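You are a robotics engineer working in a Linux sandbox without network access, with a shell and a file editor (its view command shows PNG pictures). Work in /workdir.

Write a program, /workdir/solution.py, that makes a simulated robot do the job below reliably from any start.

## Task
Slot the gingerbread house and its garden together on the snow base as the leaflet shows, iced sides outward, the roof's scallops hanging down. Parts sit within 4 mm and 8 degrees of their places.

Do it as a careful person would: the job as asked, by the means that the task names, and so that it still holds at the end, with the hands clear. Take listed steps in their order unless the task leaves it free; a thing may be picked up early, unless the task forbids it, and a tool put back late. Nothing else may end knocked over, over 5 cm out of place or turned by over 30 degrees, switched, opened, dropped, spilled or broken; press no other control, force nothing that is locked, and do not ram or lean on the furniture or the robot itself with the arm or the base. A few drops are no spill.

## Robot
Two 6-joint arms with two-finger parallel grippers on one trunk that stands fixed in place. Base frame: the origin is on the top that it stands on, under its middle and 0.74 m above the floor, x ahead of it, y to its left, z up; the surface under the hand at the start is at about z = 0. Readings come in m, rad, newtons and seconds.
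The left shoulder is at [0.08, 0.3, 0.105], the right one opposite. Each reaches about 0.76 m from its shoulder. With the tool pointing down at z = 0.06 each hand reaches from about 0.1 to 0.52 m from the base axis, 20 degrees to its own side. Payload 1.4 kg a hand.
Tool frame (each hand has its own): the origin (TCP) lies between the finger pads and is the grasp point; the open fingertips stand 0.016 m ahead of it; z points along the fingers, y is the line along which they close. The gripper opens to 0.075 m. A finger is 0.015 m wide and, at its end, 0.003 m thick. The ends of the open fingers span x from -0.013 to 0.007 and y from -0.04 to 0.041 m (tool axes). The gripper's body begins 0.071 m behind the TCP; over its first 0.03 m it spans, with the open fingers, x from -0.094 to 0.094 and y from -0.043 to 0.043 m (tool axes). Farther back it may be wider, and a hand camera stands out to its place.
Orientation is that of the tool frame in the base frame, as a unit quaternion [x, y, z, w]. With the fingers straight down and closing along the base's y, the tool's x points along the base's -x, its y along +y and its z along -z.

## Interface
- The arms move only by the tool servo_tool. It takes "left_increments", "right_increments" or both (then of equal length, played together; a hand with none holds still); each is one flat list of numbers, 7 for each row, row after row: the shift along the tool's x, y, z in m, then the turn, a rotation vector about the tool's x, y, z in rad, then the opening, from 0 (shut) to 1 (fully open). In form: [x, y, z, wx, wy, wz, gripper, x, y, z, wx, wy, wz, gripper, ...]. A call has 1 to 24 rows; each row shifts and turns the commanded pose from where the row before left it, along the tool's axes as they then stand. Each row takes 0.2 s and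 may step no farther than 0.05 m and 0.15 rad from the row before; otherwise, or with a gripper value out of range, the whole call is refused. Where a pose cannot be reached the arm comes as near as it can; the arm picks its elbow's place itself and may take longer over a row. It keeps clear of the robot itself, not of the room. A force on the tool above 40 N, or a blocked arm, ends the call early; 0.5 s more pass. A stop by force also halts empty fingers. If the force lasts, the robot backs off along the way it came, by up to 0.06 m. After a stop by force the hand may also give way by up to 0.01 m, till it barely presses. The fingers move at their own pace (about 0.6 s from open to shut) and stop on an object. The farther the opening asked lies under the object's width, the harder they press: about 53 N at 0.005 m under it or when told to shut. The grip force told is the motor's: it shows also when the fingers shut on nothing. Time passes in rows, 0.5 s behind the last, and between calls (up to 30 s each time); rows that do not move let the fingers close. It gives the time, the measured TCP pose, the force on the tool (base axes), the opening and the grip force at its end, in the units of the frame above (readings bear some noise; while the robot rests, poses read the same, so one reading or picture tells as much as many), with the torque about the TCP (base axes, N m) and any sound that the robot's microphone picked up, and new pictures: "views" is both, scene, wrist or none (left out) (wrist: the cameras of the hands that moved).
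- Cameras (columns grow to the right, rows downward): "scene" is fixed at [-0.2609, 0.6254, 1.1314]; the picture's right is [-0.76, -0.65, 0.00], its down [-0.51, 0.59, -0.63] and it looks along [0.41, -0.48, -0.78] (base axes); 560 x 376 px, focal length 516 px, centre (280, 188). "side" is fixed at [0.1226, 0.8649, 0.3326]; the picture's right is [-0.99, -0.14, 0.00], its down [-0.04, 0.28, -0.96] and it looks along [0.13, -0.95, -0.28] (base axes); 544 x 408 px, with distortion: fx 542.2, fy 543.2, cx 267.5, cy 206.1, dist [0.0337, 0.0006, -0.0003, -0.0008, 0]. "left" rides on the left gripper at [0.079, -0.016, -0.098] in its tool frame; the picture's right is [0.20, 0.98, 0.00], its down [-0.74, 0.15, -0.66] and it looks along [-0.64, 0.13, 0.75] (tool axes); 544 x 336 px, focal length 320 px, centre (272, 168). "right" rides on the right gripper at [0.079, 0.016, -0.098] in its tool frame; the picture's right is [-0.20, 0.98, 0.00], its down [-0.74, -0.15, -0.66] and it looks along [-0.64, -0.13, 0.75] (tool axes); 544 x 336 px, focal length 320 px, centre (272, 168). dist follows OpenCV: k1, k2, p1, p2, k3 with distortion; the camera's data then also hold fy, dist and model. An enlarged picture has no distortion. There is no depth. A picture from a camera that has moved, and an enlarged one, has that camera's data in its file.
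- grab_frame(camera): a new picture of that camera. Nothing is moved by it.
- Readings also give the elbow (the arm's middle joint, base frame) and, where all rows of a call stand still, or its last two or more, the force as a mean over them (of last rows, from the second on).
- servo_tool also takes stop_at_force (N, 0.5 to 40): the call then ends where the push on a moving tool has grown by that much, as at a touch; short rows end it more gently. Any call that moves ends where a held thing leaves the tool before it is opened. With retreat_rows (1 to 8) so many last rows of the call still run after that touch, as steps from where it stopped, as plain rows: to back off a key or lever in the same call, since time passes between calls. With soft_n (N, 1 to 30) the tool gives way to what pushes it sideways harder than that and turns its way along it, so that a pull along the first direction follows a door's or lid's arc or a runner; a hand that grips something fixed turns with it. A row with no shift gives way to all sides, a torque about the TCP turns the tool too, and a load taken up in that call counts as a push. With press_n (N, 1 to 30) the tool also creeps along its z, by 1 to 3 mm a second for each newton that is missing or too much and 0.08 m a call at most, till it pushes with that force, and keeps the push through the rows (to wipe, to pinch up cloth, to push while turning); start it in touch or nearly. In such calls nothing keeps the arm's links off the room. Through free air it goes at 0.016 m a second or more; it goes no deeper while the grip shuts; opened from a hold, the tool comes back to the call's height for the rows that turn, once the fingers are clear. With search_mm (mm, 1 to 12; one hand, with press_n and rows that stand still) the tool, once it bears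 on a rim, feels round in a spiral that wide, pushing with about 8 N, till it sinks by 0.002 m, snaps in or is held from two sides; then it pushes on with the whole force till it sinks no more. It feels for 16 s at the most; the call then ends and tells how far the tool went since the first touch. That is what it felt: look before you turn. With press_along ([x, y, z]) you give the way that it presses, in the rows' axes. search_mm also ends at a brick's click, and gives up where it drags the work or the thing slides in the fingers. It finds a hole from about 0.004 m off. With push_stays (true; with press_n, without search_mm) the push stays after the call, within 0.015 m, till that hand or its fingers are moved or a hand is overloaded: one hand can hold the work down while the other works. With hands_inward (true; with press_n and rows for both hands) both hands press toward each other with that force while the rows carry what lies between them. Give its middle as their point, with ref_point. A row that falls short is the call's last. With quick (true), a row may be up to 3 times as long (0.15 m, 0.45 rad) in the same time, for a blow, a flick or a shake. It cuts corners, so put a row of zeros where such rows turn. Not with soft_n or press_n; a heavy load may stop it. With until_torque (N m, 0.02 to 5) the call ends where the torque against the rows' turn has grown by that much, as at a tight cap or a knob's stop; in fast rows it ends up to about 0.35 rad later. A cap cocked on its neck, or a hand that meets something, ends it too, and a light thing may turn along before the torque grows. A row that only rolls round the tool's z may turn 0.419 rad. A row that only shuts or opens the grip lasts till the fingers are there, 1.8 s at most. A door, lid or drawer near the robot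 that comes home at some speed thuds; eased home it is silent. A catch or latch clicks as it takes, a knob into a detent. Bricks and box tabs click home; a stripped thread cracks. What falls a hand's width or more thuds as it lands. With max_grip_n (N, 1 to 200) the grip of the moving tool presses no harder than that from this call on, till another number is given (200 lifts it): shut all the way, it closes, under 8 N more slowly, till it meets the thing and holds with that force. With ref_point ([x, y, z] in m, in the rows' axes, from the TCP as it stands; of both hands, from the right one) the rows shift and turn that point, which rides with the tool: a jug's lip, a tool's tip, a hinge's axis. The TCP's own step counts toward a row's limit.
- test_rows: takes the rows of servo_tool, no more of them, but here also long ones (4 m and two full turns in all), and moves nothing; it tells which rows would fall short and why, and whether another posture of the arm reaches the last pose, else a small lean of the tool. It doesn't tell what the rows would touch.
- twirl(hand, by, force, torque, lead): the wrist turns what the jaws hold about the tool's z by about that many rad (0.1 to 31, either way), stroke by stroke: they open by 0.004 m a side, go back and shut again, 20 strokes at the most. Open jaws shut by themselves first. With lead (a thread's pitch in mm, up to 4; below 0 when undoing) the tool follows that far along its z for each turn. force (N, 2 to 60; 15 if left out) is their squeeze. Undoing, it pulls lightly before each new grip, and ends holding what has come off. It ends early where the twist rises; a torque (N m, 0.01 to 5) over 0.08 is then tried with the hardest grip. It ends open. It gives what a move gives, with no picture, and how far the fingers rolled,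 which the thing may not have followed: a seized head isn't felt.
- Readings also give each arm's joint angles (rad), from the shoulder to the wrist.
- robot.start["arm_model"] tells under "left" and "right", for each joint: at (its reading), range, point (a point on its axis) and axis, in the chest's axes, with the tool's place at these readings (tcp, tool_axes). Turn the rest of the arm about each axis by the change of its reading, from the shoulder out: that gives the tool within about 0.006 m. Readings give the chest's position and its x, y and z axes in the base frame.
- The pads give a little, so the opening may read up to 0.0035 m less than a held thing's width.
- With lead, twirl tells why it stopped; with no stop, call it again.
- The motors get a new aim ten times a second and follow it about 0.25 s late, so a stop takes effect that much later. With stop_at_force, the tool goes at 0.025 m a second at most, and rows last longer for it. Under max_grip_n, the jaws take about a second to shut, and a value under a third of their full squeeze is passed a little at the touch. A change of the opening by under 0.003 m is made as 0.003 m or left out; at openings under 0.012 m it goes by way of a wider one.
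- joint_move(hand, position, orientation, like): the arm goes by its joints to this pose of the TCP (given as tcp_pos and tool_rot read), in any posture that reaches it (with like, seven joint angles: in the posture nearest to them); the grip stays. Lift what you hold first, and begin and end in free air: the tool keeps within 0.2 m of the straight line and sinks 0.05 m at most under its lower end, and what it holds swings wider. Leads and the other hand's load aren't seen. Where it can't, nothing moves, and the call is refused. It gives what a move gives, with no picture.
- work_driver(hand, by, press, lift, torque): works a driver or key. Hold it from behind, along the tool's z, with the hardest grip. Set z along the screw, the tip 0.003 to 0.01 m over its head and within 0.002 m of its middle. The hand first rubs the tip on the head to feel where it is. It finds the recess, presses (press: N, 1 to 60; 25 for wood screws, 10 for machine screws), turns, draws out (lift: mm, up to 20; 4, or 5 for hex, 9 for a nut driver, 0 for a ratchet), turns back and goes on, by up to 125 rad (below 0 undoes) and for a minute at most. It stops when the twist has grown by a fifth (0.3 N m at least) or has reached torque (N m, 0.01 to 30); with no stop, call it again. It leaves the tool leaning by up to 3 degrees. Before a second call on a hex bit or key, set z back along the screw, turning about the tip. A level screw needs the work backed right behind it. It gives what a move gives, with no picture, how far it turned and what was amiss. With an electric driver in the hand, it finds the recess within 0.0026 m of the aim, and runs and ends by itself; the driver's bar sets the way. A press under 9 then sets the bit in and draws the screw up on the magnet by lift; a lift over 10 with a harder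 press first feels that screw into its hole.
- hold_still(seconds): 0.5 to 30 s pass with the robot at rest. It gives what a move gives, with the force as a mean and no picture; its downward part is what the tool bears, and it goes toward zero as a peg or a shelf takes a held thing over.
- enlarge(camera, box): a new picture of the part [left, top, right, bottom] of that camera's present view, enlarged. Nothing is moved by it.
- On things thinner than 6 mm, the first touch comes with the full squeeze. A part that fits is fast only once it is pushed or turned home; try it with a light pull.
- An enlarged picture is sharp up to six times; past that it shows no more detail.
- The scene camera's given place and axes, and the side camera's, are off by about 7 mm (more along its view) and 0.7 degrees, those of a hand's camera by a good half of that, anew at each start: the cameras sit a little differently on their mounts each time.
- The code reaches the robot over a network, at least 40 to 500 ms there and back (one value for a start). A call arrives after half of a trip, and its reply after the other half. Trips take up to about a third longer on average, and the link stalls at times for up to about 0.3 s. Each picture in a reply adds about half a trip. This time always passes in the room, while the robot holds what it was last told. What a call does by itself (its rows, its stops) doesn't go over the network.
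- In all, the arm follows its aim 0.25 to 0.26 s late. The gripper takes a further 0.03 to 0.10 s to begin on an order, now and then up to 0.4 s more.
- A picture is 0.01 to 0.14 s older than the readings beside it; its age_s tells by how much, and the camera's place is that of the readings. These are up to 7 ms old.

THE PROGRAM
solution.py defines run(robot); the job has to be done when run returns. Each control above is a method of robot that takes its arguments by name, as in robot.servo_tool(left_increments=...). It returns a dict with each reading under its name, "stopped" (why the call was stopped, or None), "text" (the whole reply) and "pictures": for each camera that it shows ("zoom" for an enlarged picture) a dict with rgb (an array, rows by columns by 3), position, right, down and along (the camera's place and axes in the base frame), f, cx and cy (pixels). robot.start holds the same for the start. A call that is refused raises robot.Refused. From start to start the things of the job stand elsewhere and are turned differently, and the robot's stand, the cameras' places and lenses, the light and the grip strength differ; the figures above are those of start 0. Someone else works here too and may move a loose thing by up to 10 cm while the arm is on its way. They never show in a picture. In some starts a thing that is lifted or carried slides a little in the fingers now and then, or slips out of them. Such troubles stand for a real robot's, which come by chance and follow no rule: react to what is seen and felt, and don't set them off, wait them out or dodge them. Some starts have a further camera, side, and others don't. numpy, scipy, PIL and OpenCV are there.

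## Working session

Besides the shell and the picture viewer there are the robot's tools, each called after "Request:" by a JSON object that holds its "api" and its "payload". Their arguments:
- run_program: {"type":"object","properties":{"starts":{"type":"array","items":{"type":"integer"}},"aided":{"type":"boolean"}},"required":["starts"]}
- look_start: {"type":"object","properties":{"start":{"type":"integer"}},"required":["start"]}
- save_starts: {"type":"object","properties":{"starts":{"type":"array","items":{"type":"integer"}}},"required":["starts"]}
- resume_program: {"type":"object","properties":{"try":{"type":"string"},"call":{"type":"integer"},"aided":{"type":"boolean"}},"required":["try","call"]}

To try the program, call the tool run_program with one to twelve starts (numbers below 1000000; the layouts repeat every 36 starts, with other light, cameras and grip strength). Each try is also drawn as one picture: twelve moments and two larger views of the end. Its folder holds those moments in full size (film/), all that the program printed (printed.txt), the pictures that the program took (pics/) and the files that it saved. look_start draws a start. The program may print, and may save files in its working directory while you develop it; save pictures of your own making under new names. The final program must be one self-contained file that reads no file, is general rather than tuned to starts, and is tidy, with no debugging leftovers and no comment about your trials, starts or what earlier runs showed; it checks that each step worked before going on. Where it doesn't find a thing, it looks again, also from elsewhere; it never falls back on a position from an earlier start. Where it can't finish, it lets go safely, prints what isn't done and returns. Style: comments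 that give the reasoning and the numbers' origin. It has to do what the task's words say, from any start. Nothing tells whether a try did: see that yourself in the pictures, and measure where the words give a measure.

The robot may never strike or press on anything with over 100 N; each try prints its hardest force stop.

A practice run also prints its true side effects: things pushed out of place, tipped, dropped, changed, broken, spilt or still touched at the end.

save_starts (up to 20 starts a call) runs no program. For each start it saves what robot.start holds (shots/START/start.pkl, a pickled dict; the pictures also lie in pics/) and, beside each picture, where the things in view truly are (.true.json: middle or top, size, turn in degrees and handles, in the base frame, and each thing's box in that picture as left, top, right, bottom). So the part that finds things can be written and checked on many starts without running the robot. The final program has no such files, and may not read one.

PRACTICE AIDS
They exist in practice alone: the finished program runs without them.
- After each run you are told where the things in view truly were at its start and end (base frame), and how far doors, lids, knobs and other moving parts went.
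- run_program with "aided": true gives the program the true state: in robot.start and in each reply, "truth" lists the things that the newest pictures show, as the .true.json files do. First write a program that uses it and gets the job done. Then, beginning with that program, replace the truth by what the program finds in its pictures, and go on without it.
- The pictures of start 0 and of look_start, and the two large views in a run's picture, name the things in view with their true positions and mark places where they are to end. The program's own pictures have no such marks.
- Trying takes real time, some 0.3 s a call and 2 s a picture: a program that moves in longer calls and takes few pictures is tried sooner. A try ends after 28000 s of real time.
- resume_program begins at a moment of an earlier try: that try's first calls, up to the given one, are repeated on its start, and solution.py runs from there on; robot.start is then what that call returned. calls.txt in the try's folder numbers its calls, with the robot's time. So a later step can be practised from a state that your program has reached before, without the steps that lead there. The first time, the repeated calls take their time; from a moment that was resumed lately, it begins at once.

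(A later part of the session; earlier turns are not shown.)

```bash
cd /workdir; wc -l dev/*.py; cat dev/job.py
```

```text
   265 dev/arm.py
    16 dev/build.py
    41 dev/cal.py
     9 dev/calp.py
   194 dev/cell.py
    94 dev/dbg.py
   217 dev/job.py
   111 dev/kin.py
   122 dev/model.py
    20 dev/off.py
   143 dev/plan.py
     8 dev/sh.py
   195 dev/shape.py
    12 dev/t.py
    16 dev/tc.py
    49 dev/v.py
   317 dev/vision.py
    18 dev/x.py
  1847 total
from cell import *
#--
class Place:
    """Where a part is to go. `entry`: the height above it (mm) at which the part has to find its slot.
    `anchors`: points in the part's frame (mm) and the places of the parts that take them."""

    def __init__(self, name, kind, T, entry, anchors=()):
        self.name, self.kind, self.T, self.anchors = name, kind, T, anchors
        self.entry, self.rise = entry / 1000, entry / 1000 + 0.014
        self.part = self.seen = None

    def ties(self):
        """The parts that carry this place may have been nudged since they were last inspected."""
        return [Tie(place.part, None, place.seen, NUDGED) for place in dict.fromkeys(place for _, place in self.anchors)]

    def goal(self):
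        """The place, shifted and turned about the upright to where the parts that carry it truly stand."""
        if not self.anchors:
            return self.T
        drawn = move(self.T, np.array([point for point, place in self.anchors]) / 1000)
        true = np.array([move(place.part.T @ inv(place.T), p) for p, (_, place) in zip(drawn, self.anchors)])
        a, b = ((p - p.mean(0)) @ (1, 1j, 0) for p in (drawn, true))
        return shift(true.mean(0)) @ turn(2, np.angle(np.vdot(a, b))) @ shift(-drawn.mean(0)) @ self.T


def leaflet():
    walls = [Place(f'{name} wall', 'wall', at(HOUSE_X, HOUSE_Y + 45 * s, SLOT_Z, -90 * s), 10) for name, s in SIDE.items()]
    gables = [Place(f'{kind} gable', kind, at(HOUSE_X + 52 * s, HOUSE_Y, SNOW_Z, 90 + 90 * s), 60,
                    [((0, -45 * s, 35), walls[0]), ((0, 45 * s, 35), walls[1])]) for kind, s in (('window', 1), ('door', -1))]
    slope = shift(-LUG / 1000, 0, (SLOPE - LUG) / 1000) @ turn(1, np.pi / 4) @ shift(-0.0035, 0, 0)
    roofs = [Place(f'{name} roof', 'roof', at(HOUSE_X, HOUSE_Y, SNOW_Z, -90 * s) @ slope, 0,
                   [((0, 52 * s, 0), gables[0]), ((0, -52 * s, 0), gables[1])]) for name, s in SIDE.items()]
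    top = SNOW_Z + SHOULDER
    ridge = Place('ridge', 'ridge', at(HOUSE_X, HOUSE_Y, top), 11.7, [((52, 0, 10), gables[0]), ((-52, 0, 10), gables[1])])
    sweets = [Place(name, name.split()[-1], at(HOUSE_X + x, HOUSE_Y, top + 8), 6, [((d, 0, 0), ridge) for d in (-9, 9)])
              for name, x in (('back gumdrop', 31), ('front gumdrop', -31), ('chimney', 0))]
    garden = [Place(name, name.split()[-1], at(x, HOUSE_Y + y, SLOT_Z), 10)
              for name, x, y in (('left stick', 302, 26), ('right stick', 302, -26), ('tree', 288, 72), ('man', 288, -72),
                                 ('left fence', 238, 60), ('right fence', 238, -60))]
    return walls + gables + roofs + [ridge] + sweets + garden


# The points of each kind of part (mm) that have to find their way into a slot, or over a peg.
TIPS = {kind: np.array([(0, -u, 0), (0, u, 0)]) / 1000
        for kind, u in dict(wall=70, roof=52, door=45, window=45, tree=14, man=14, fence=30, chimney=12, stick=0, gumdrop=0).items()}
TIPS['ridge'] = np.array([(-0.052, 0, 0), (0.052, 0, 0)])
GRASPS = {kind: Grasps(kind) for kind in SKINS}
STANDING = [0.001, 0.002, 0.0003, 0.005, 0.03, 0.012]
NUDGED = [0.0008, 0.0008, 0.0003, 0.005, 0.015, 0.01]
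SEATED = [0.002, 0.002, 0.002, 0.03, 0.08, 0.03]


REGRIP = 1.5


class Leg:
    """One pick and place: the arm, the part, its grasp, and where it goes."""

    def __init__(self, arm, part, c, k_take, k_leave, place):
        grasps = GRASPS[part.name]
        self.arm, self.part, self.place = arm, part, place
        self.grasp, self.width, self.opening = grasps.poses[k_leave, c], grasps.width[c], grasps.opening[c]
        self.back = grasps.back[c]
        self.relabel = grasps.symmetries[k_take] @ inv(grasps.symmetries[k_leave])
        self.c = c


class Builder(Cell):
    def survey(self):
        for arm in self.arms.values():
            s = SIDE[arm.hand]
            for y, facing in ((0.25 * s, (-0.6, 0, 1)), (0.2 * s, (0, 0.7 * s, 1)), (0.025, (0, s, 0.9)), (0.025, (-0.7, 0.3 * s, 1)), (0.25 * s, (0.2, -0.4 * s, 1))):
                self.watch(arm, move(shift(0.35, y, 0.03), [(-0.05, 0, 0), (0.05, 0, 0)]), np.array([facing]), distance=(0.27, 0.4))
                self.fit([self.picture(arm.hand)])
            self.park(arm)

    def rests(self, part):
        """Places where a part can be stood down to be gripped anew: the free racks, either way round."""
        half = -SHAPES[part.name].low[1] * 1000
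        for x, y, length, slot in RACKS:
            others = [other.T[:3, 3] for other in self.parts if other is not part]
            if slot > min(half, 75) and np.linalg.norm(others - at(x, y, RACK_Z)[:3, 3], axis=1).min() > 0.02:
                for yaw in (0, 180):
                    yield Place('rack', part.name, at(x, y, RACK_Z, yaw), 21 - RACK_Z)

    def plan(self, part, place, rests):
        """The cost of the best way to get a part to its place by way of any rests, and that way's first leg."""
        grasps, arms = GRASPS[part.name], list(self.arms.values())
        things = self.kit + [other for other in self.parts if other is not part] + [self.stand, Thing('room', ROOM)]
        stops = [Place('start', part.name, part.T, 9), place, *rests]
        costs = np.array([[grasp_costs(arm, grasps, stop.goal(), stop.rise, things) for arm in arms] for stop in stops])
        legs = costs.min(2)[:, None] + costs.min(2) + grasps.cost + REGRIP
        total, following = dijkstra(legs.min((2, 3)), indices=1, return_predecessors=True)
        if np.isinf(total[0]):
            return np.inf, None
        stop = following[0]
        a, c = np.unravel_index(legs[0, stop].argmin(), legs.shape[2:])
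        return total[0], Leg(arms[a], part, c, costs[0, a, :, c].argmin(), costs[stop, a, :, c].argmin(), stops[stop])

    def next_leg(self, place):
        """A regrip is thought about only if the straight way costs more than the regrip alone would."""
        parts = [part for part in self.parts if part.name == place.kind and all(part is not other.part for other in self.places)]
        ways = [self.plan(part, place, []) for part in parts]
        if min(cost for cost, leg in ways) > 2 * REGRIP + 1:
            ways = [self.plan(part, place, self.rests(part)) for part in parts]
        leg = min(ways, key=lambda way: way[0])[1]
        if leg is None:
            raise Stopped('no grasp reaches both the part and its place')
        return leg

    def see(self, arm, part, spread=STANDING):
        fit = self.fit([self.picture(arm.hand)], [Tie(part, None, part.T, spread)])
        return fit.support(part)

    def take(self, leg):
        arm, part, grasp = leg.arm, leg.part, leg.grasp
        part.T = part.T @ leg.relabel
        ends = [T @ grasp for T in (part.T, leg.place.goal())]
        self.park(arm.partner, self.needs(arm, ends + [arm.withdrawn(T, leg.back) for T in ends]))
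        arm.open_to(leg.opening)
        self.travel(arm, arm.joints(arm.withdrawn(part.T @ grasp, leg.back)))
        self.see(arm, part)
        arm.settle(arm.withdrawn(part.T @ grasp, leg.back), np.zeros(3), 0.002, 3)
        arm.slide(part.T @ grasp)
        self.see(arm, part)
        arm.settle(part.T @ grasp, np.zeros(3), 0.0012)
        # Gingerbread gets 4 to 10 N. A gumdrop, which dents from 7 N on and tapers, is felt for in small steps.
        squeezes, least = (np.arange(1, 3.6, 0.5), 1.8) if part.name == 'gumdrop' else ([1.15] * 4, 4)
        for squeeze in squeezes:
            if arm.pinch(leg.width - squeeze / 1000) > least:
                break
            arm.open_to(leg.opening)
        else:
            raise Stopped('the fingers close on nothing')
        # The pads centre the part and turn it flat between them.
        off = twist(inv(arm.tool()) @ part.T @ grasp) * (1, 0, 1, 0, 1, 0)
        arm.held, arm.seat = part, screw(off) @ inv(grasp)
        arm.slide(shift(0, 0, 0.023) @ arm.tool())
        self.fit([self.picture(arm.hand)])

    def bring(self, leg):
        """Carries the held part over its place and brings the other hand's camera to watch from the side."""
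        arm, place = leg.arm, leg.place
        goal, skin = place.goal(), SKINS[arm.held.name]
        tool = goal @ inv(arm.seat)
        self.travel(arm, arm.joints(shift(0, 0, place.rise) @ tool))
        blockers = self.needs(arm, [tool, arm.withdrawn(tool, leg.back)])
        sight = goal[:3, 3] - (tool @ arm.eye)[:3, 3]
        aside = np.array([sight[1], -sight[0], 0]) / np.hypot(*sight[:2])
        foot = move(shift(0, 0, place.entry + 0.004) @ goal, skin[skin[:, 2] < 0.001])
        self.watch(arm.partner, foot[::len(foot) // 8 + 1], np.array([aside, -aside]) + (0, 0, 0.6), blockers)

    def pictures(self, arm, points):
        """The working hand's view, and the other's: whole, to tell where it is, and enlarged."""
        views = [self.picture(arm.hand), self.picture(arm.partner.hand, points)]
        return views + [self.picture(arm.partner.hand)] if views[1].f > 1.1 * arm.partner.lens['f'] else views

    def look(self, arm, place, touching=False):
        self.scenery()
        points = np.vstack([move(T, SKINS[arm.held.name]) for T in (arm.held.T, place.goal())])
        return self.fit(self.pictures(arm, points), place.ties(), 0.001, arm if touching else None)

    def height(self, arm, place):
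        """How far the highest and the lowest tip of the held part are above their places."""
        tips = TIPS[place.kind]
        rise = (move(arm.tool() @ arm.seat, tips) - move(place.goal(), tips))[:, 2]
        return rise.max(), rise.min()

    def hover(self, arm, place, height):
        T = shift(0, 0, height) @ place.goal() @ inv(arm.seat)
        arm.slide(T)
        arm.settle(T, arm.seat[:3, 3], 0.002, 3)
        arm.relax()

    def aim(self, arm, place, height):
        arm.align(shift(0, 0, height) @ place.goal() @ inv(arm.seat), move(arm.seat, TIPS[place.kind]), 0.0004)

    def insert(self, arm, place):
        """Gets the held part into its slot. It won't slide in from the rim, so a miss means a new aim."""
        entry = place.entry
        for _ in range(8):
            self.hover(arm, place, entry + 0.007)
            for _ in range(2):
                self.look(arm, place)
                self.aim(arm, place, entry)
            arm.dip(self.height(arm, place)[0] - max(entry - 0.005, -0.001), arm.seat[:3, 3])
            self.look(arm, place, touching=True)
            if self.height(arm, place)[0] < max(entry - 0.0015, 0.004) and self.lower(arm, place):
                return
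        raise Stopped('it does not go in')

    def lower(self, arm, place):
        """Takes the part the rest of the way down, in stages that are too short to press hard if it catches."""
        last = np.inf
        while True:
            high, low = self.height(arm, place)
            if low < 0.0015 and high < 0.004:
                return True
            if high > last - 0.001:
                return False
            last = high
            arm.slide(shift(0, 0, max(low - 0.011, -0.001)) @ place.goal() @ inv(arm.seat), 0.002)
            self.look(arm, place, touching=True)

    def release(self, leg):
        arm = leg.arm
        self.scenery()
        arm.open_to(leg.opening)
        arm.held = None
        arm.slide(arm.withdrawn(arm.tool(), leg.back))

    def inspect(self, leg):
        part, place = leg.part, leg.place
        fit = self.fit(self.pictures(leg.arm, move(part.T, SKINS[part.name])), [Tie(part, None, part.T, SEATED)] + place.ties())
        for seen in [place] + [anchor for _, anchor in place.anchors]:
            seen.seen = seen.part.T
        return fit.support(part)
```

```bash
cd /workdir; cat dev/cell.py dev/plan.py
```

```text
from plan import *
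from contextlib import suppress
#--
# ---------------------------------------------------------------------------------------------------------------
# The work cell: where everything is, how that is seen, and how the arms get about.
# ---------------------------------------------------------------------------------------------------------------
FIXED_CAMERA_DOUBT = [0.006, 0.006, 0.012, 0.01, 0.01, 0.01]  # the data sheet's 7 mm and 0.7 degrees
HAND_CAMERA_DOUBT = [0.003, 0.003, 0.007, 0.005, 0.005, 0.005]
PARKED = np.array([(swing, -0.45, elbow, 1.1, np.pi / 2, 0) for swing in (0, -0.3, -0.6) for elbow in (1.95, 1.45)])


class Cell:
    def __init__(self, robot):
        self.robot = robot
        self.arms = {hand: Arm(robot, hand) for hand in SIDE}
        self.arms['left'].partner, self.arms['right'].partner = self.arms['right'], self.arms['left']
        self.kit = [Thing(kind, SHAPES[kind]) for kind in ('base', 'board')]
        self.parts = [Thing(kind, SHAPES[kind], T) for kind, T in RACKED]
        self.stand = Thing('stand', POLE, rough=True)
        self.cameras = {}

    def scenery(self):
        """All that a camera may see, with the arms and what they hold where they are now."""
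        things = self.kit + self.parts + [self.stand]
        for arm in self.arms.values():
            arm.body.T, arm.body.shape = arm.tool(), gripper_shape(arm.opening)
            frames = arm.frames(arm.q)
            things += [arm.body] + [Thing('link', shape, frames[k], rough=True) for k, shape in LINK_SHAPES.items()]
            if arm.held:
                arm.held.T = arm.body.T @ arm.seat
        return things

    def obstacles(self, arm, *spared):
        self.scenery()
        other = arm.partner
        return (self.kit + [part for part in self.parts if part is not arm.held and part not in spared]
                + [self.stand, Thing('room', ROOM), Thing('arm', Balls(*other.balls(other.q, other.opening)))])

    def locate(self, pictures):
        """Finds the robot's place in the kit's frame with the fixed cameras: the model's colours are tried at a grid
        of places and turns, and the best of them are refined by their edges."""
        pictures = {name: pictures[name] for name in ('scene', 'side') if name in pictures}
        x, y, yaw = (a.ravel() for a in np.meshgrid(*[np.arange(-0.2, 0.201, 0.0125)] * 2, np.radians(np.arange(-20, 21, 4))))
        middle = np.array([0.35, 0.025, 0])
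        places = shift(middle + np.c_[x, y, 0 * x]) @ turn(2, yaw) @ shift(-middle)
        view = View(pictures['scene'], Thing('camera', None, camera_pose(pictures['scene'])))
        caster = Caster(view, self.kit + self.parts)
        pixels = np.stack(np.meshgrid(*(np.arange(-20.0, n + 20, 3) for n in view.size)), -1).reshape(-1, 2)
        faces, depth = caster.cast(pixels)
        chosen = np.random.default_rng(0).permutation(np.nonzero(faces >= 0)[0])[:600]
        points = view.T[:3, 3] + view.rays(pixels[chosen]) * depth[chosen, None]
        model = Probes.emphasise(caster.colours[faces[chosen]])
        model -= model.mean(0)
        scores = []
        for chunk in np.array_split(places, 12):
            seen = Probes.emphasise(view.sample(view.project(move(chunk, points))[0], 2.0))
            seen -= seen.mean(1, keepdims=True)
            scores.append((seen * model).sum((1, 2)) / np.sqrt((seen ** 2).sum((1, 2)) + 1))
        scores, results = np.concatenate(scores), []
        for _ in range(4):
            best = scores.argmax()
            scores[np.hypot(x - x[best], y - y[best]) < 0.03] = -np.inf
            self.stand_at(inv(places[best]))
            cameras = {name: Thing(name, None, self.stand.T @ camera_pose(picture)) for name, picture in pictures.items()}
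            ties = [Tie(self.stand, None, self.stand.T, [0.012, 0.012, 0.0005, 0.0005, 0.0005, 0.035], self.stand.T @ shift(middle))]
            ties += [Tie(cameras[name], self.stand, camera_pose(picture), FIXED_CAMERA_DOUBT) for name, picture in pictures.items()]
            things = self.scenery()
            fit = Fit([(View(picture, cameras[name]), things) for name, picture in pictures.items()],
                      [self.stand, *cameras.values()], ties).run()
            results.append((fit.support()[1], self.stand.T, cameras))
            if results[-1][0] > 0.5:
                break
        support, T, self.cameras = max(results, key=lambda result: result[0])
        self.stand_at(T)
        return support

    def stand_at(self, T):
        self.stand.T = T
        for arm in self.arms.values():
            arm.stand = T

    def picture(self, hand, points=None):
        """A hand camera's picture, enlarged to hold just these points, but to no less than the model's 0.33 mm a pixel."""
        arm = self.arms[hand]
        whole = View(arm.lens, arm.body, arm.eye)
        if points is not None:
            px, depth = whole.project(points)
            size = whole.size * min(1, max(*((np.ptp(px, axis=0) + 24) / whole.size), 0.00033 * whole.f / depth.mean()))
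            corner = np.clip((px.min(0) + px.max(0) - size) / 2, 0, whole.size - size)
            if size[0] < 0.85 * whole.size[0]:
                box = [int(v) for v in (*corner, *(corner + size))]
                return View(self.robot.enlarge(camera=hand, box=box)['pictures']['zoom'], arm.body, arm.eye)
        return View(self.robot.grab_frame(camera=hand)['pictures'][hand], arm.body, arm.eye)

    def fit(self, views, ties=(), slip=0.002, touching=None):
        """Fits the tools, what they hold and the things in `ties` to the views. A held part may have slid by `slip`
        between the pads. An arm that is `touching` something bends, so nothing is learnt about it then."""
        things, ties = self.scenery(), list(ties)
        arms = [arm for arm in self.arms.values() if arm.held or any(view.mount is arm.body for view in views)]
        for arm in arms:
            ties.append(Tie(arm.body, None, arm.body.T, arm.doubt()[0] + (arm is touching) * 16 * arm.SCATTER))
            if arm.held:
                ties.append(Tie(arm.held, arm.body, arm.seat, [slip, 0.0003, slip, 0.004, 20 * slip, 0.004], inv(arm.seat)))
        fit = Fit([(view, things) for view in views], [tie.thing for tie in ties], ties).run()
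        for arm in arms:
            if arm.held and fit.support(arm.held)[1] > 0.4:
                arm.seat = inv(arm.body.T) @ arm.held.T
            if arm is not touching and any(view.mount is arm.body and fit.support(view=view)[1] > 0.45 for view in views):
                arm.learn(arm.body.T, fit.spread(arm.body))
        return fit

    def find_eye(self, arm, pictures):
        """Finds how the hand camera sits on its mount from the outline of the open fingers."""
        camera = Thing('camera', None, camera_mount(arm.hand))
        fingers = [Thing('finger', shape, shift(0, side * arm.opening / 2, 0)) for side, shape in FINGERS.items()]
        fit = Fit([(View(picture, camera), fingers) for picture in pictures], [camera], [Tie(camera, None, camera.T, HAND_CAMERA_DOUBT)])
        arm.eye = fit.run().free[0].T
        return fit

    def travel(self, arm, goal, margin=0.012):
        """Takes the arm to these joint angles on a free way. It slows at corners, which it would cut otherwise."""
        load = move(arm.seat, SKINS[arm.held.name]) if arm.held else None
        way = route(arm, goal, self.obstacles(arm), load, margin)
        if way is None:
            raise NoWay('no free way')
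        path = []
        for a, b in zip(way, way[1:]):
            share = np.linspace(0, np.pi, int(span(a, b) / 0.02) + 4)[1:]
            path.append(a + np.outer((1 - np.cos(share)) / 2, b - a))
        arm.follow(np.vstack(path))

    def needs(self, arm, poses):
        """The room that an arm is going to take at these poses of its tool."""
        return [Thing('arm', Balls(*arm.balls(arm.joints(T), arm.opening))) for T in poses]

    def park(self, arm, blockers=()):
        """Draws the arm in, and swings it out or up where the other arm needs the room. Its fingers open, out of the view."""
        gap = clearance(arm, PARKED, 0.075, self.obstacles(arm) + list(blockers), most=0.05)
        home = PARKED[gap.round(3).argmax()]
        if span(arm.q, home) > 0.03:
            self.travel(arm, home, 0.02)
        if arm.grip < 1:
            arm.open_to(0.075)

    def vantages(self, arm, points, facings, blockers=(), distance=(0.2, 0.6)):
        """Joint angles from which the hand camera sees the points, the best first. `facings`: good sides to see them from."""
        random, count = np.random.default_rng(0), 20000
        target = points.mean(0)
        facings = facings / np.linalg.norm(facings, axis=1)[:, None]
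        toward = random.standard_normal((count, 3)) * 0.6 + random.choice(facings, count)
        toward /= np.linalg.norm(toward, axis=1)[:, None]
        far = random.uniform(*distance, count)
        right = np.cross(toward, random.standard_normal((count, 3)))
        right /= np.linalg.norm(right, axis=1)[:, None]
        cameras = shift(target + toward * far[:, None])
        cameras[:, :3, :3] = np.stack([right, np.cross(right, toward), -toward], -1)
        # The fingers fill the picture's lower half, so the target goes into the upper one.
        q = arm.joints(cameras @ turn(1, random.uniform(-0.15, 0.15, count)) @ turn(0, -0.18) @ inv(arm.eye))
        cost = 3 * (1 - (toward @ facings.T).max(1)) + 3 * far + 0.7 * span(q, arm.q)
        order = np.argsort(cost)
        order = order[((slack(q) > 0.12) & (toward[:, 2] > 0.1))[order]][:400]
        things = self.obstacles(arm) + list(blockers)
        order = order[clearance(arm, q[order], arm.opening, things, most=0.03) > 0.025]
        # Rays end a little short of the points, which lie on things.
        rays = cameras[order, None, :3, 3] - points
        length = np.linalg.norm(rays, axis=2, keepdims=True)
        steps = np.r_[0.012:0.1:0.004, 0.1:0.3:0.012][:, None]
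        along = points[:, None] + (rays / length)[:, :, None] * np.minimum(steps, length[..., None] - 0.02)
        hidden = (gaps(along, np.zeros(1), things, most=0.003) < 0.002).mean(1) if len(order) else 0
        return q[order[np.argsort(cost[order] + 4 * hidden)]]

    def watch(self, arm, *args, **options):
        """Takes the hand camera to a vantage, if there is one that it can get to."""
        for q in self.vantages(arm, *args, **options)[:4]:
            with suppress(NoWay):
                self.travel(arm, q, 0.02)
                arm.relax()
                return True
        return False

    def wake(self):
        """Lifts the hands clear, then looks about from several sides to learn the hand cameras and the arms."""
        if self.locate(self.robot.start['pictures']) < 0.4:
            raise Stopped('the kit is not in sight')
        for hand, arm in self.arms.items():
            pictures = [self.robot.start['pictures'][hand]]
            raised = inverse_kinematics(hand, shift(0, 0, 0.028) @ arm.measured)
            # The wrist can't point straight down much higher than this, so the hand tips outward as it rises on.
            tipped = inverse_kinematics(hand, shift(-0.02, 0, 0.1) @ about(arm.measured[:3, 3], turn(1, -0.45)) @ arm.measured)
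            for q in (raised, tipped):
                arm.follow(np.linspace(arm.q, q, 8)[1:])
                pictures.append(self.robot.grab_frame(camera=hand)['pictures'][hand])
            self.find_eye(arm, pictures)
            self.fit([View(pictures[-1], arm.body, arm.eye)])
from arm import *
from scipy.sparse.csgraph import dijkstra
from scipy.spatial.distance import cdist
#--
# ---------------------------------------------------------------------------------------------------------------
# Planning: clearances, routes and grasps.
# ---------------------------------------------------------------------------------------------------------------
LEVERS = np.array([0.42, 0.42, 0.38, 0.28, 0.22, 0.13])  # about how far (m) the hand's outermost bits go per rad
SKINS = {kind: SHAPES[kind].skin() for kind in SHAPES if kind not in ('base', 'board')}


class Balls:
    """An arm that stands still, as an obstacle for the other."""

    def __init__(self, middles, radii):
        self.middles, self.radii = middles, radii
        self.corners = np.vstack([middles - radii[:, None], middles + radii[:, None]])

    def distance(self, points, within):
        result = np.full(len(points), np.inf)
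        large = self.radii > 0.02
        for group in (large, ~large):
            middles, radii = self.middles[group], self.radii[group]
            rows = (np.maximum(middles.min(0) - points, points - middles.max(0)).max(1) < within + radii.max()).nonzero()[0]
            for chunk in np.array_split(rows, len(rows) // 20000 + 1):
                result[chunk] = np.minimum(result[chunk], (cdist(points[chunk], middles) - radii).min(1, initial=np.inf))
        return result


def gaps(points, radii, things, most=0.02):
    """The least gap, up to `most`, between the things and each set of balls (the last two axes of `points`)."""
    flat, radii = points.reshape(-1, 3), np.broadcast_to(radii, points.shape[:-1]).ravel()
    within, gap = radii + most, np.full(len(flat), float(most))
    lows, highs = (flat - within[:, None]).T.copy(), (flat + within[:, None]).T.copy()
    for thing in things:
        box = move(thing.T, thing.shape.corners)
        near = ((lows < box.max(0)[:, None]) & (highs > box.min(0)[:, None])).all(0).nonzero()[0]
        if len(near):
            gap[near] = np.minimum(gap[near], thing.shape.distance(move(inv(thing.T), flat[near]), within[near]) - radii[near])
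    return gap.reshape(points.shape[:-1]).min(-1)


def clearance(arm, q, opening, things, load=None, most=0.02):
    """The least gap for each row of joint angles. `load`: points in the tool's frame that ride along."""
    if not len(q):
        return np.zeros(0)
    points, radii = arm.balls(q, opening)
    if load is not None:
        points, radii = np.concatenate([points, move(arm.frames(q)[:, 6], load)], 1), np.r_[radii, np.zeros(len(load))]
    # The first five balls are the arm's own foot and upper arm, which the hand may swing into.
    hand = np.r_[len(LINK_BALLS):len(LINK_BALLS) + 16, len(LINK_BALLS) + 16:len(radii):5]
    own = np.linalg.norm(points[:, hand, None] - points[:, None, :5], axis=3) - radii[hand, None] - radii[:5]
    return np.minimum(gaps(points[:, 2:], radii[2:], things, most), own.min((1, 2)))


def span(a, b):
    return np.linalg.norm((b - a) * LEVERS, axis=-1)


def route(arm, goal, things, load, margin=0.012):
    """Corners of a short free way in joint space, or None. Edges of a random map are tested only when they are wanted."""
    def gap(q):
        return clearance(arm, q, arm.opening, things, load, margin + 0.001)
    random = np.random.default_rng(0)
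    ends = np.array([arm.q, goal])
    end_gaps = gap(ends)
    for count in (0, 150, 600):
        nodes = ends[0] + random.uniform(-0.1, 1.1, (count, 1)) * (ends[1] - ends[0])
        nodes = nodes + random.standard_normal((count, 6)) * random.uniform(0.02, 0.16, (count, 1)) / np.maximum(LEVERS, 0.25)
        nodes = nodes[slack(nodes) > 0.06]
        nodes = np.vstack([ends, nodes[gap(nodes) > margin]])
        cost = span(nodes[:, None], nodes) + 0.03
        free = np.zeros(cost.shape, bool)
        for _ in range(150):
            length, previous = dijkstra(cost, indices=0, return_predecessors=True)
            if np.isinf(length[1]):
                break
            way = [1]
            while way[0]:
                way.insert(0, previous[way[0]])
            for i, j in zip(way, way[1:]):
                if not free[i, j]:
                    q = np.linspace(nodes[i], nodes[j], int(cost[i, j] / 0.009))
                    # An end may be tighter than the margin; the way has to widen from there.
                    wanted = np.minimum(margin, (end_gaps - 0.001 + 0.1 * span(q[:, None], ends)).min(1))
                    if (gap(q) < wanted).any():
                        cost[i, j] = cost[j, i] = np.inf
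                        break
                    free[i, j] = free[j, i] = True
            else:
                return nodes[way]
    return None


class Grasps:
    """All ways to hold a kind of part. `poses[k, c]` is the tool in the part's frame for grasp c, turned by the part's
    k-th symmetry. `cost` favours a grip over the part's middle, where a push from below doesn't swivel it."""

    def __init__(self, kind):
        shape = SHAPES[kind]
        self.symmetries = turn(2, np.arange(0, 2 * np.pi - 0.01, 2 * np.pi / dict(stick=24, gumdrop=24, chimney=4, ridge=2).get(kind, 1)))
        across_x, across_z = turn(2, np.pi / 2), turn(0, np.pi / 2)
        # A pinch: its middle (mm), a turn that brings y to its direction, its width, how far (mm) ahead of the TCP, a cost.
        if kind == 'stick':
            pinches = [((0, 0, z), np.eye(4), 10, ahead, abs(z - 42) / 60) for z in (26, 34, 42, 50) for ahead in (6, 12)]
        elif kind == 'gumdrop':
            pinches = [((0, 0, z), np.eye(4), 18, ahead, 0.0) for z in (9, 12) for ahead in (9, 13)]
        elif kind == 'chimney':
            pinches = [((0, 0, z), np.eye(4), 20, ahead, 0.0) for z in (14, 20, 26) for ahead in (7, 12)]
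        elif kind == 'ridge':
            pinches = [((x, 0, 4), np.eye(4), 36, ahead, abs(x) / 40 + (ahead > 9) / 3) for x in range(-60, 61, 10) for ahead in (8, 13)]
            pinches += [((x, y, 4), across_z, 8, 11, 2 + abs(x) / 40) for x in (-67, 67) for y in (-10, 0, 10)]
        else:
            grid = np.stack(np.meshgrid(np.arange(-66, 67, 6), np.arange(6, 118, 6)), -1).reshape(-1, 2)
            inside = -outside(shape.solids[0][0] * 1000, grid)
            pinches = [((0, -u, v), across_x, 7, 7, abs(u) / 30 + max(0, 9 - deep) / 4)
                       for (u, v), deep in zip(grid, inside) if deep > 4.9]
        rolls = (turn(1, np.radians(np.arange(0, 360, 15)))[:, None] @ turn(2, np.array([0, np.pi]))).reshape(-1, 4, 4)
        poses = np.concatenate([shift(np.array(p) / 1000) @ axis @ rolls @ shift(0, 0, -ahead / 1000) for p, axis, _, ahead, _ in pinches])
        width, ahead, cost = (np.repeat([pinch[k] for pinch in pinches], len(rolls)) for k in (2, 3, 4))
        # How far the part reaches back between the fingers: the hand has to back off that much to come free.
        back = -move(inv(poses), SKINS[kind])
        depth = np.where((back[..., 0] > -0.012) & (back[..., 0] < 0.03 + np.maximum(back[..., 2], 0)), back[..., 2], -1).max(1)
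        keep = (depth < 0.05) & (back[..., 2].max(1) < 0.075)
        self.poses, self.width, self.back = self.symmetries[:, None] @ poses[keep], width[keep] / 1000, depth[keep] + 0.026
        self.cost = cost[keep] + np.maximum(depth[keep] - 0.015, 0) * 25
        self.opening = np.minimum(self.width + 0.014, 0.075)


def grasp_costs(arm, grasps, T, rise, things):
    """What it costs this arm to take or leave a part at T with each grasp (inf: it can't). The part is to go straight
    up by `rise`, and the open hand straight back."""
    tools = T @ grasps.poses
    ways = np.stack([tools, arm.withdrawn(tools, grasps.back), shift(0, 0, rise) @ tools], -3)
    q = arm.joints(ways)
    room = slack(q).min(-1)
    cost = np.where(room > 0.05, 8 * np.maximum(0.2 - room, 0) + 0.4 * (1 + tools[..., 2, 2]), np.inf)
    for opening in np.unique(grasps.opening):
        for step in (q[..., 0, :], q[..., 1, :], (q[..., 0, :] + q[..., 1, :]) / 2, q[..., 2, :]):
            rows = np.isfinite(cost) & (grasps.opening == opening)
            gap = clearance(arm, step[rows], opening, things, most=0.008)
            cost[rows] += np.where(gap > 0.001, (0.008 - gap) ** 2 * 30000, np.inf)
    return cost
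```

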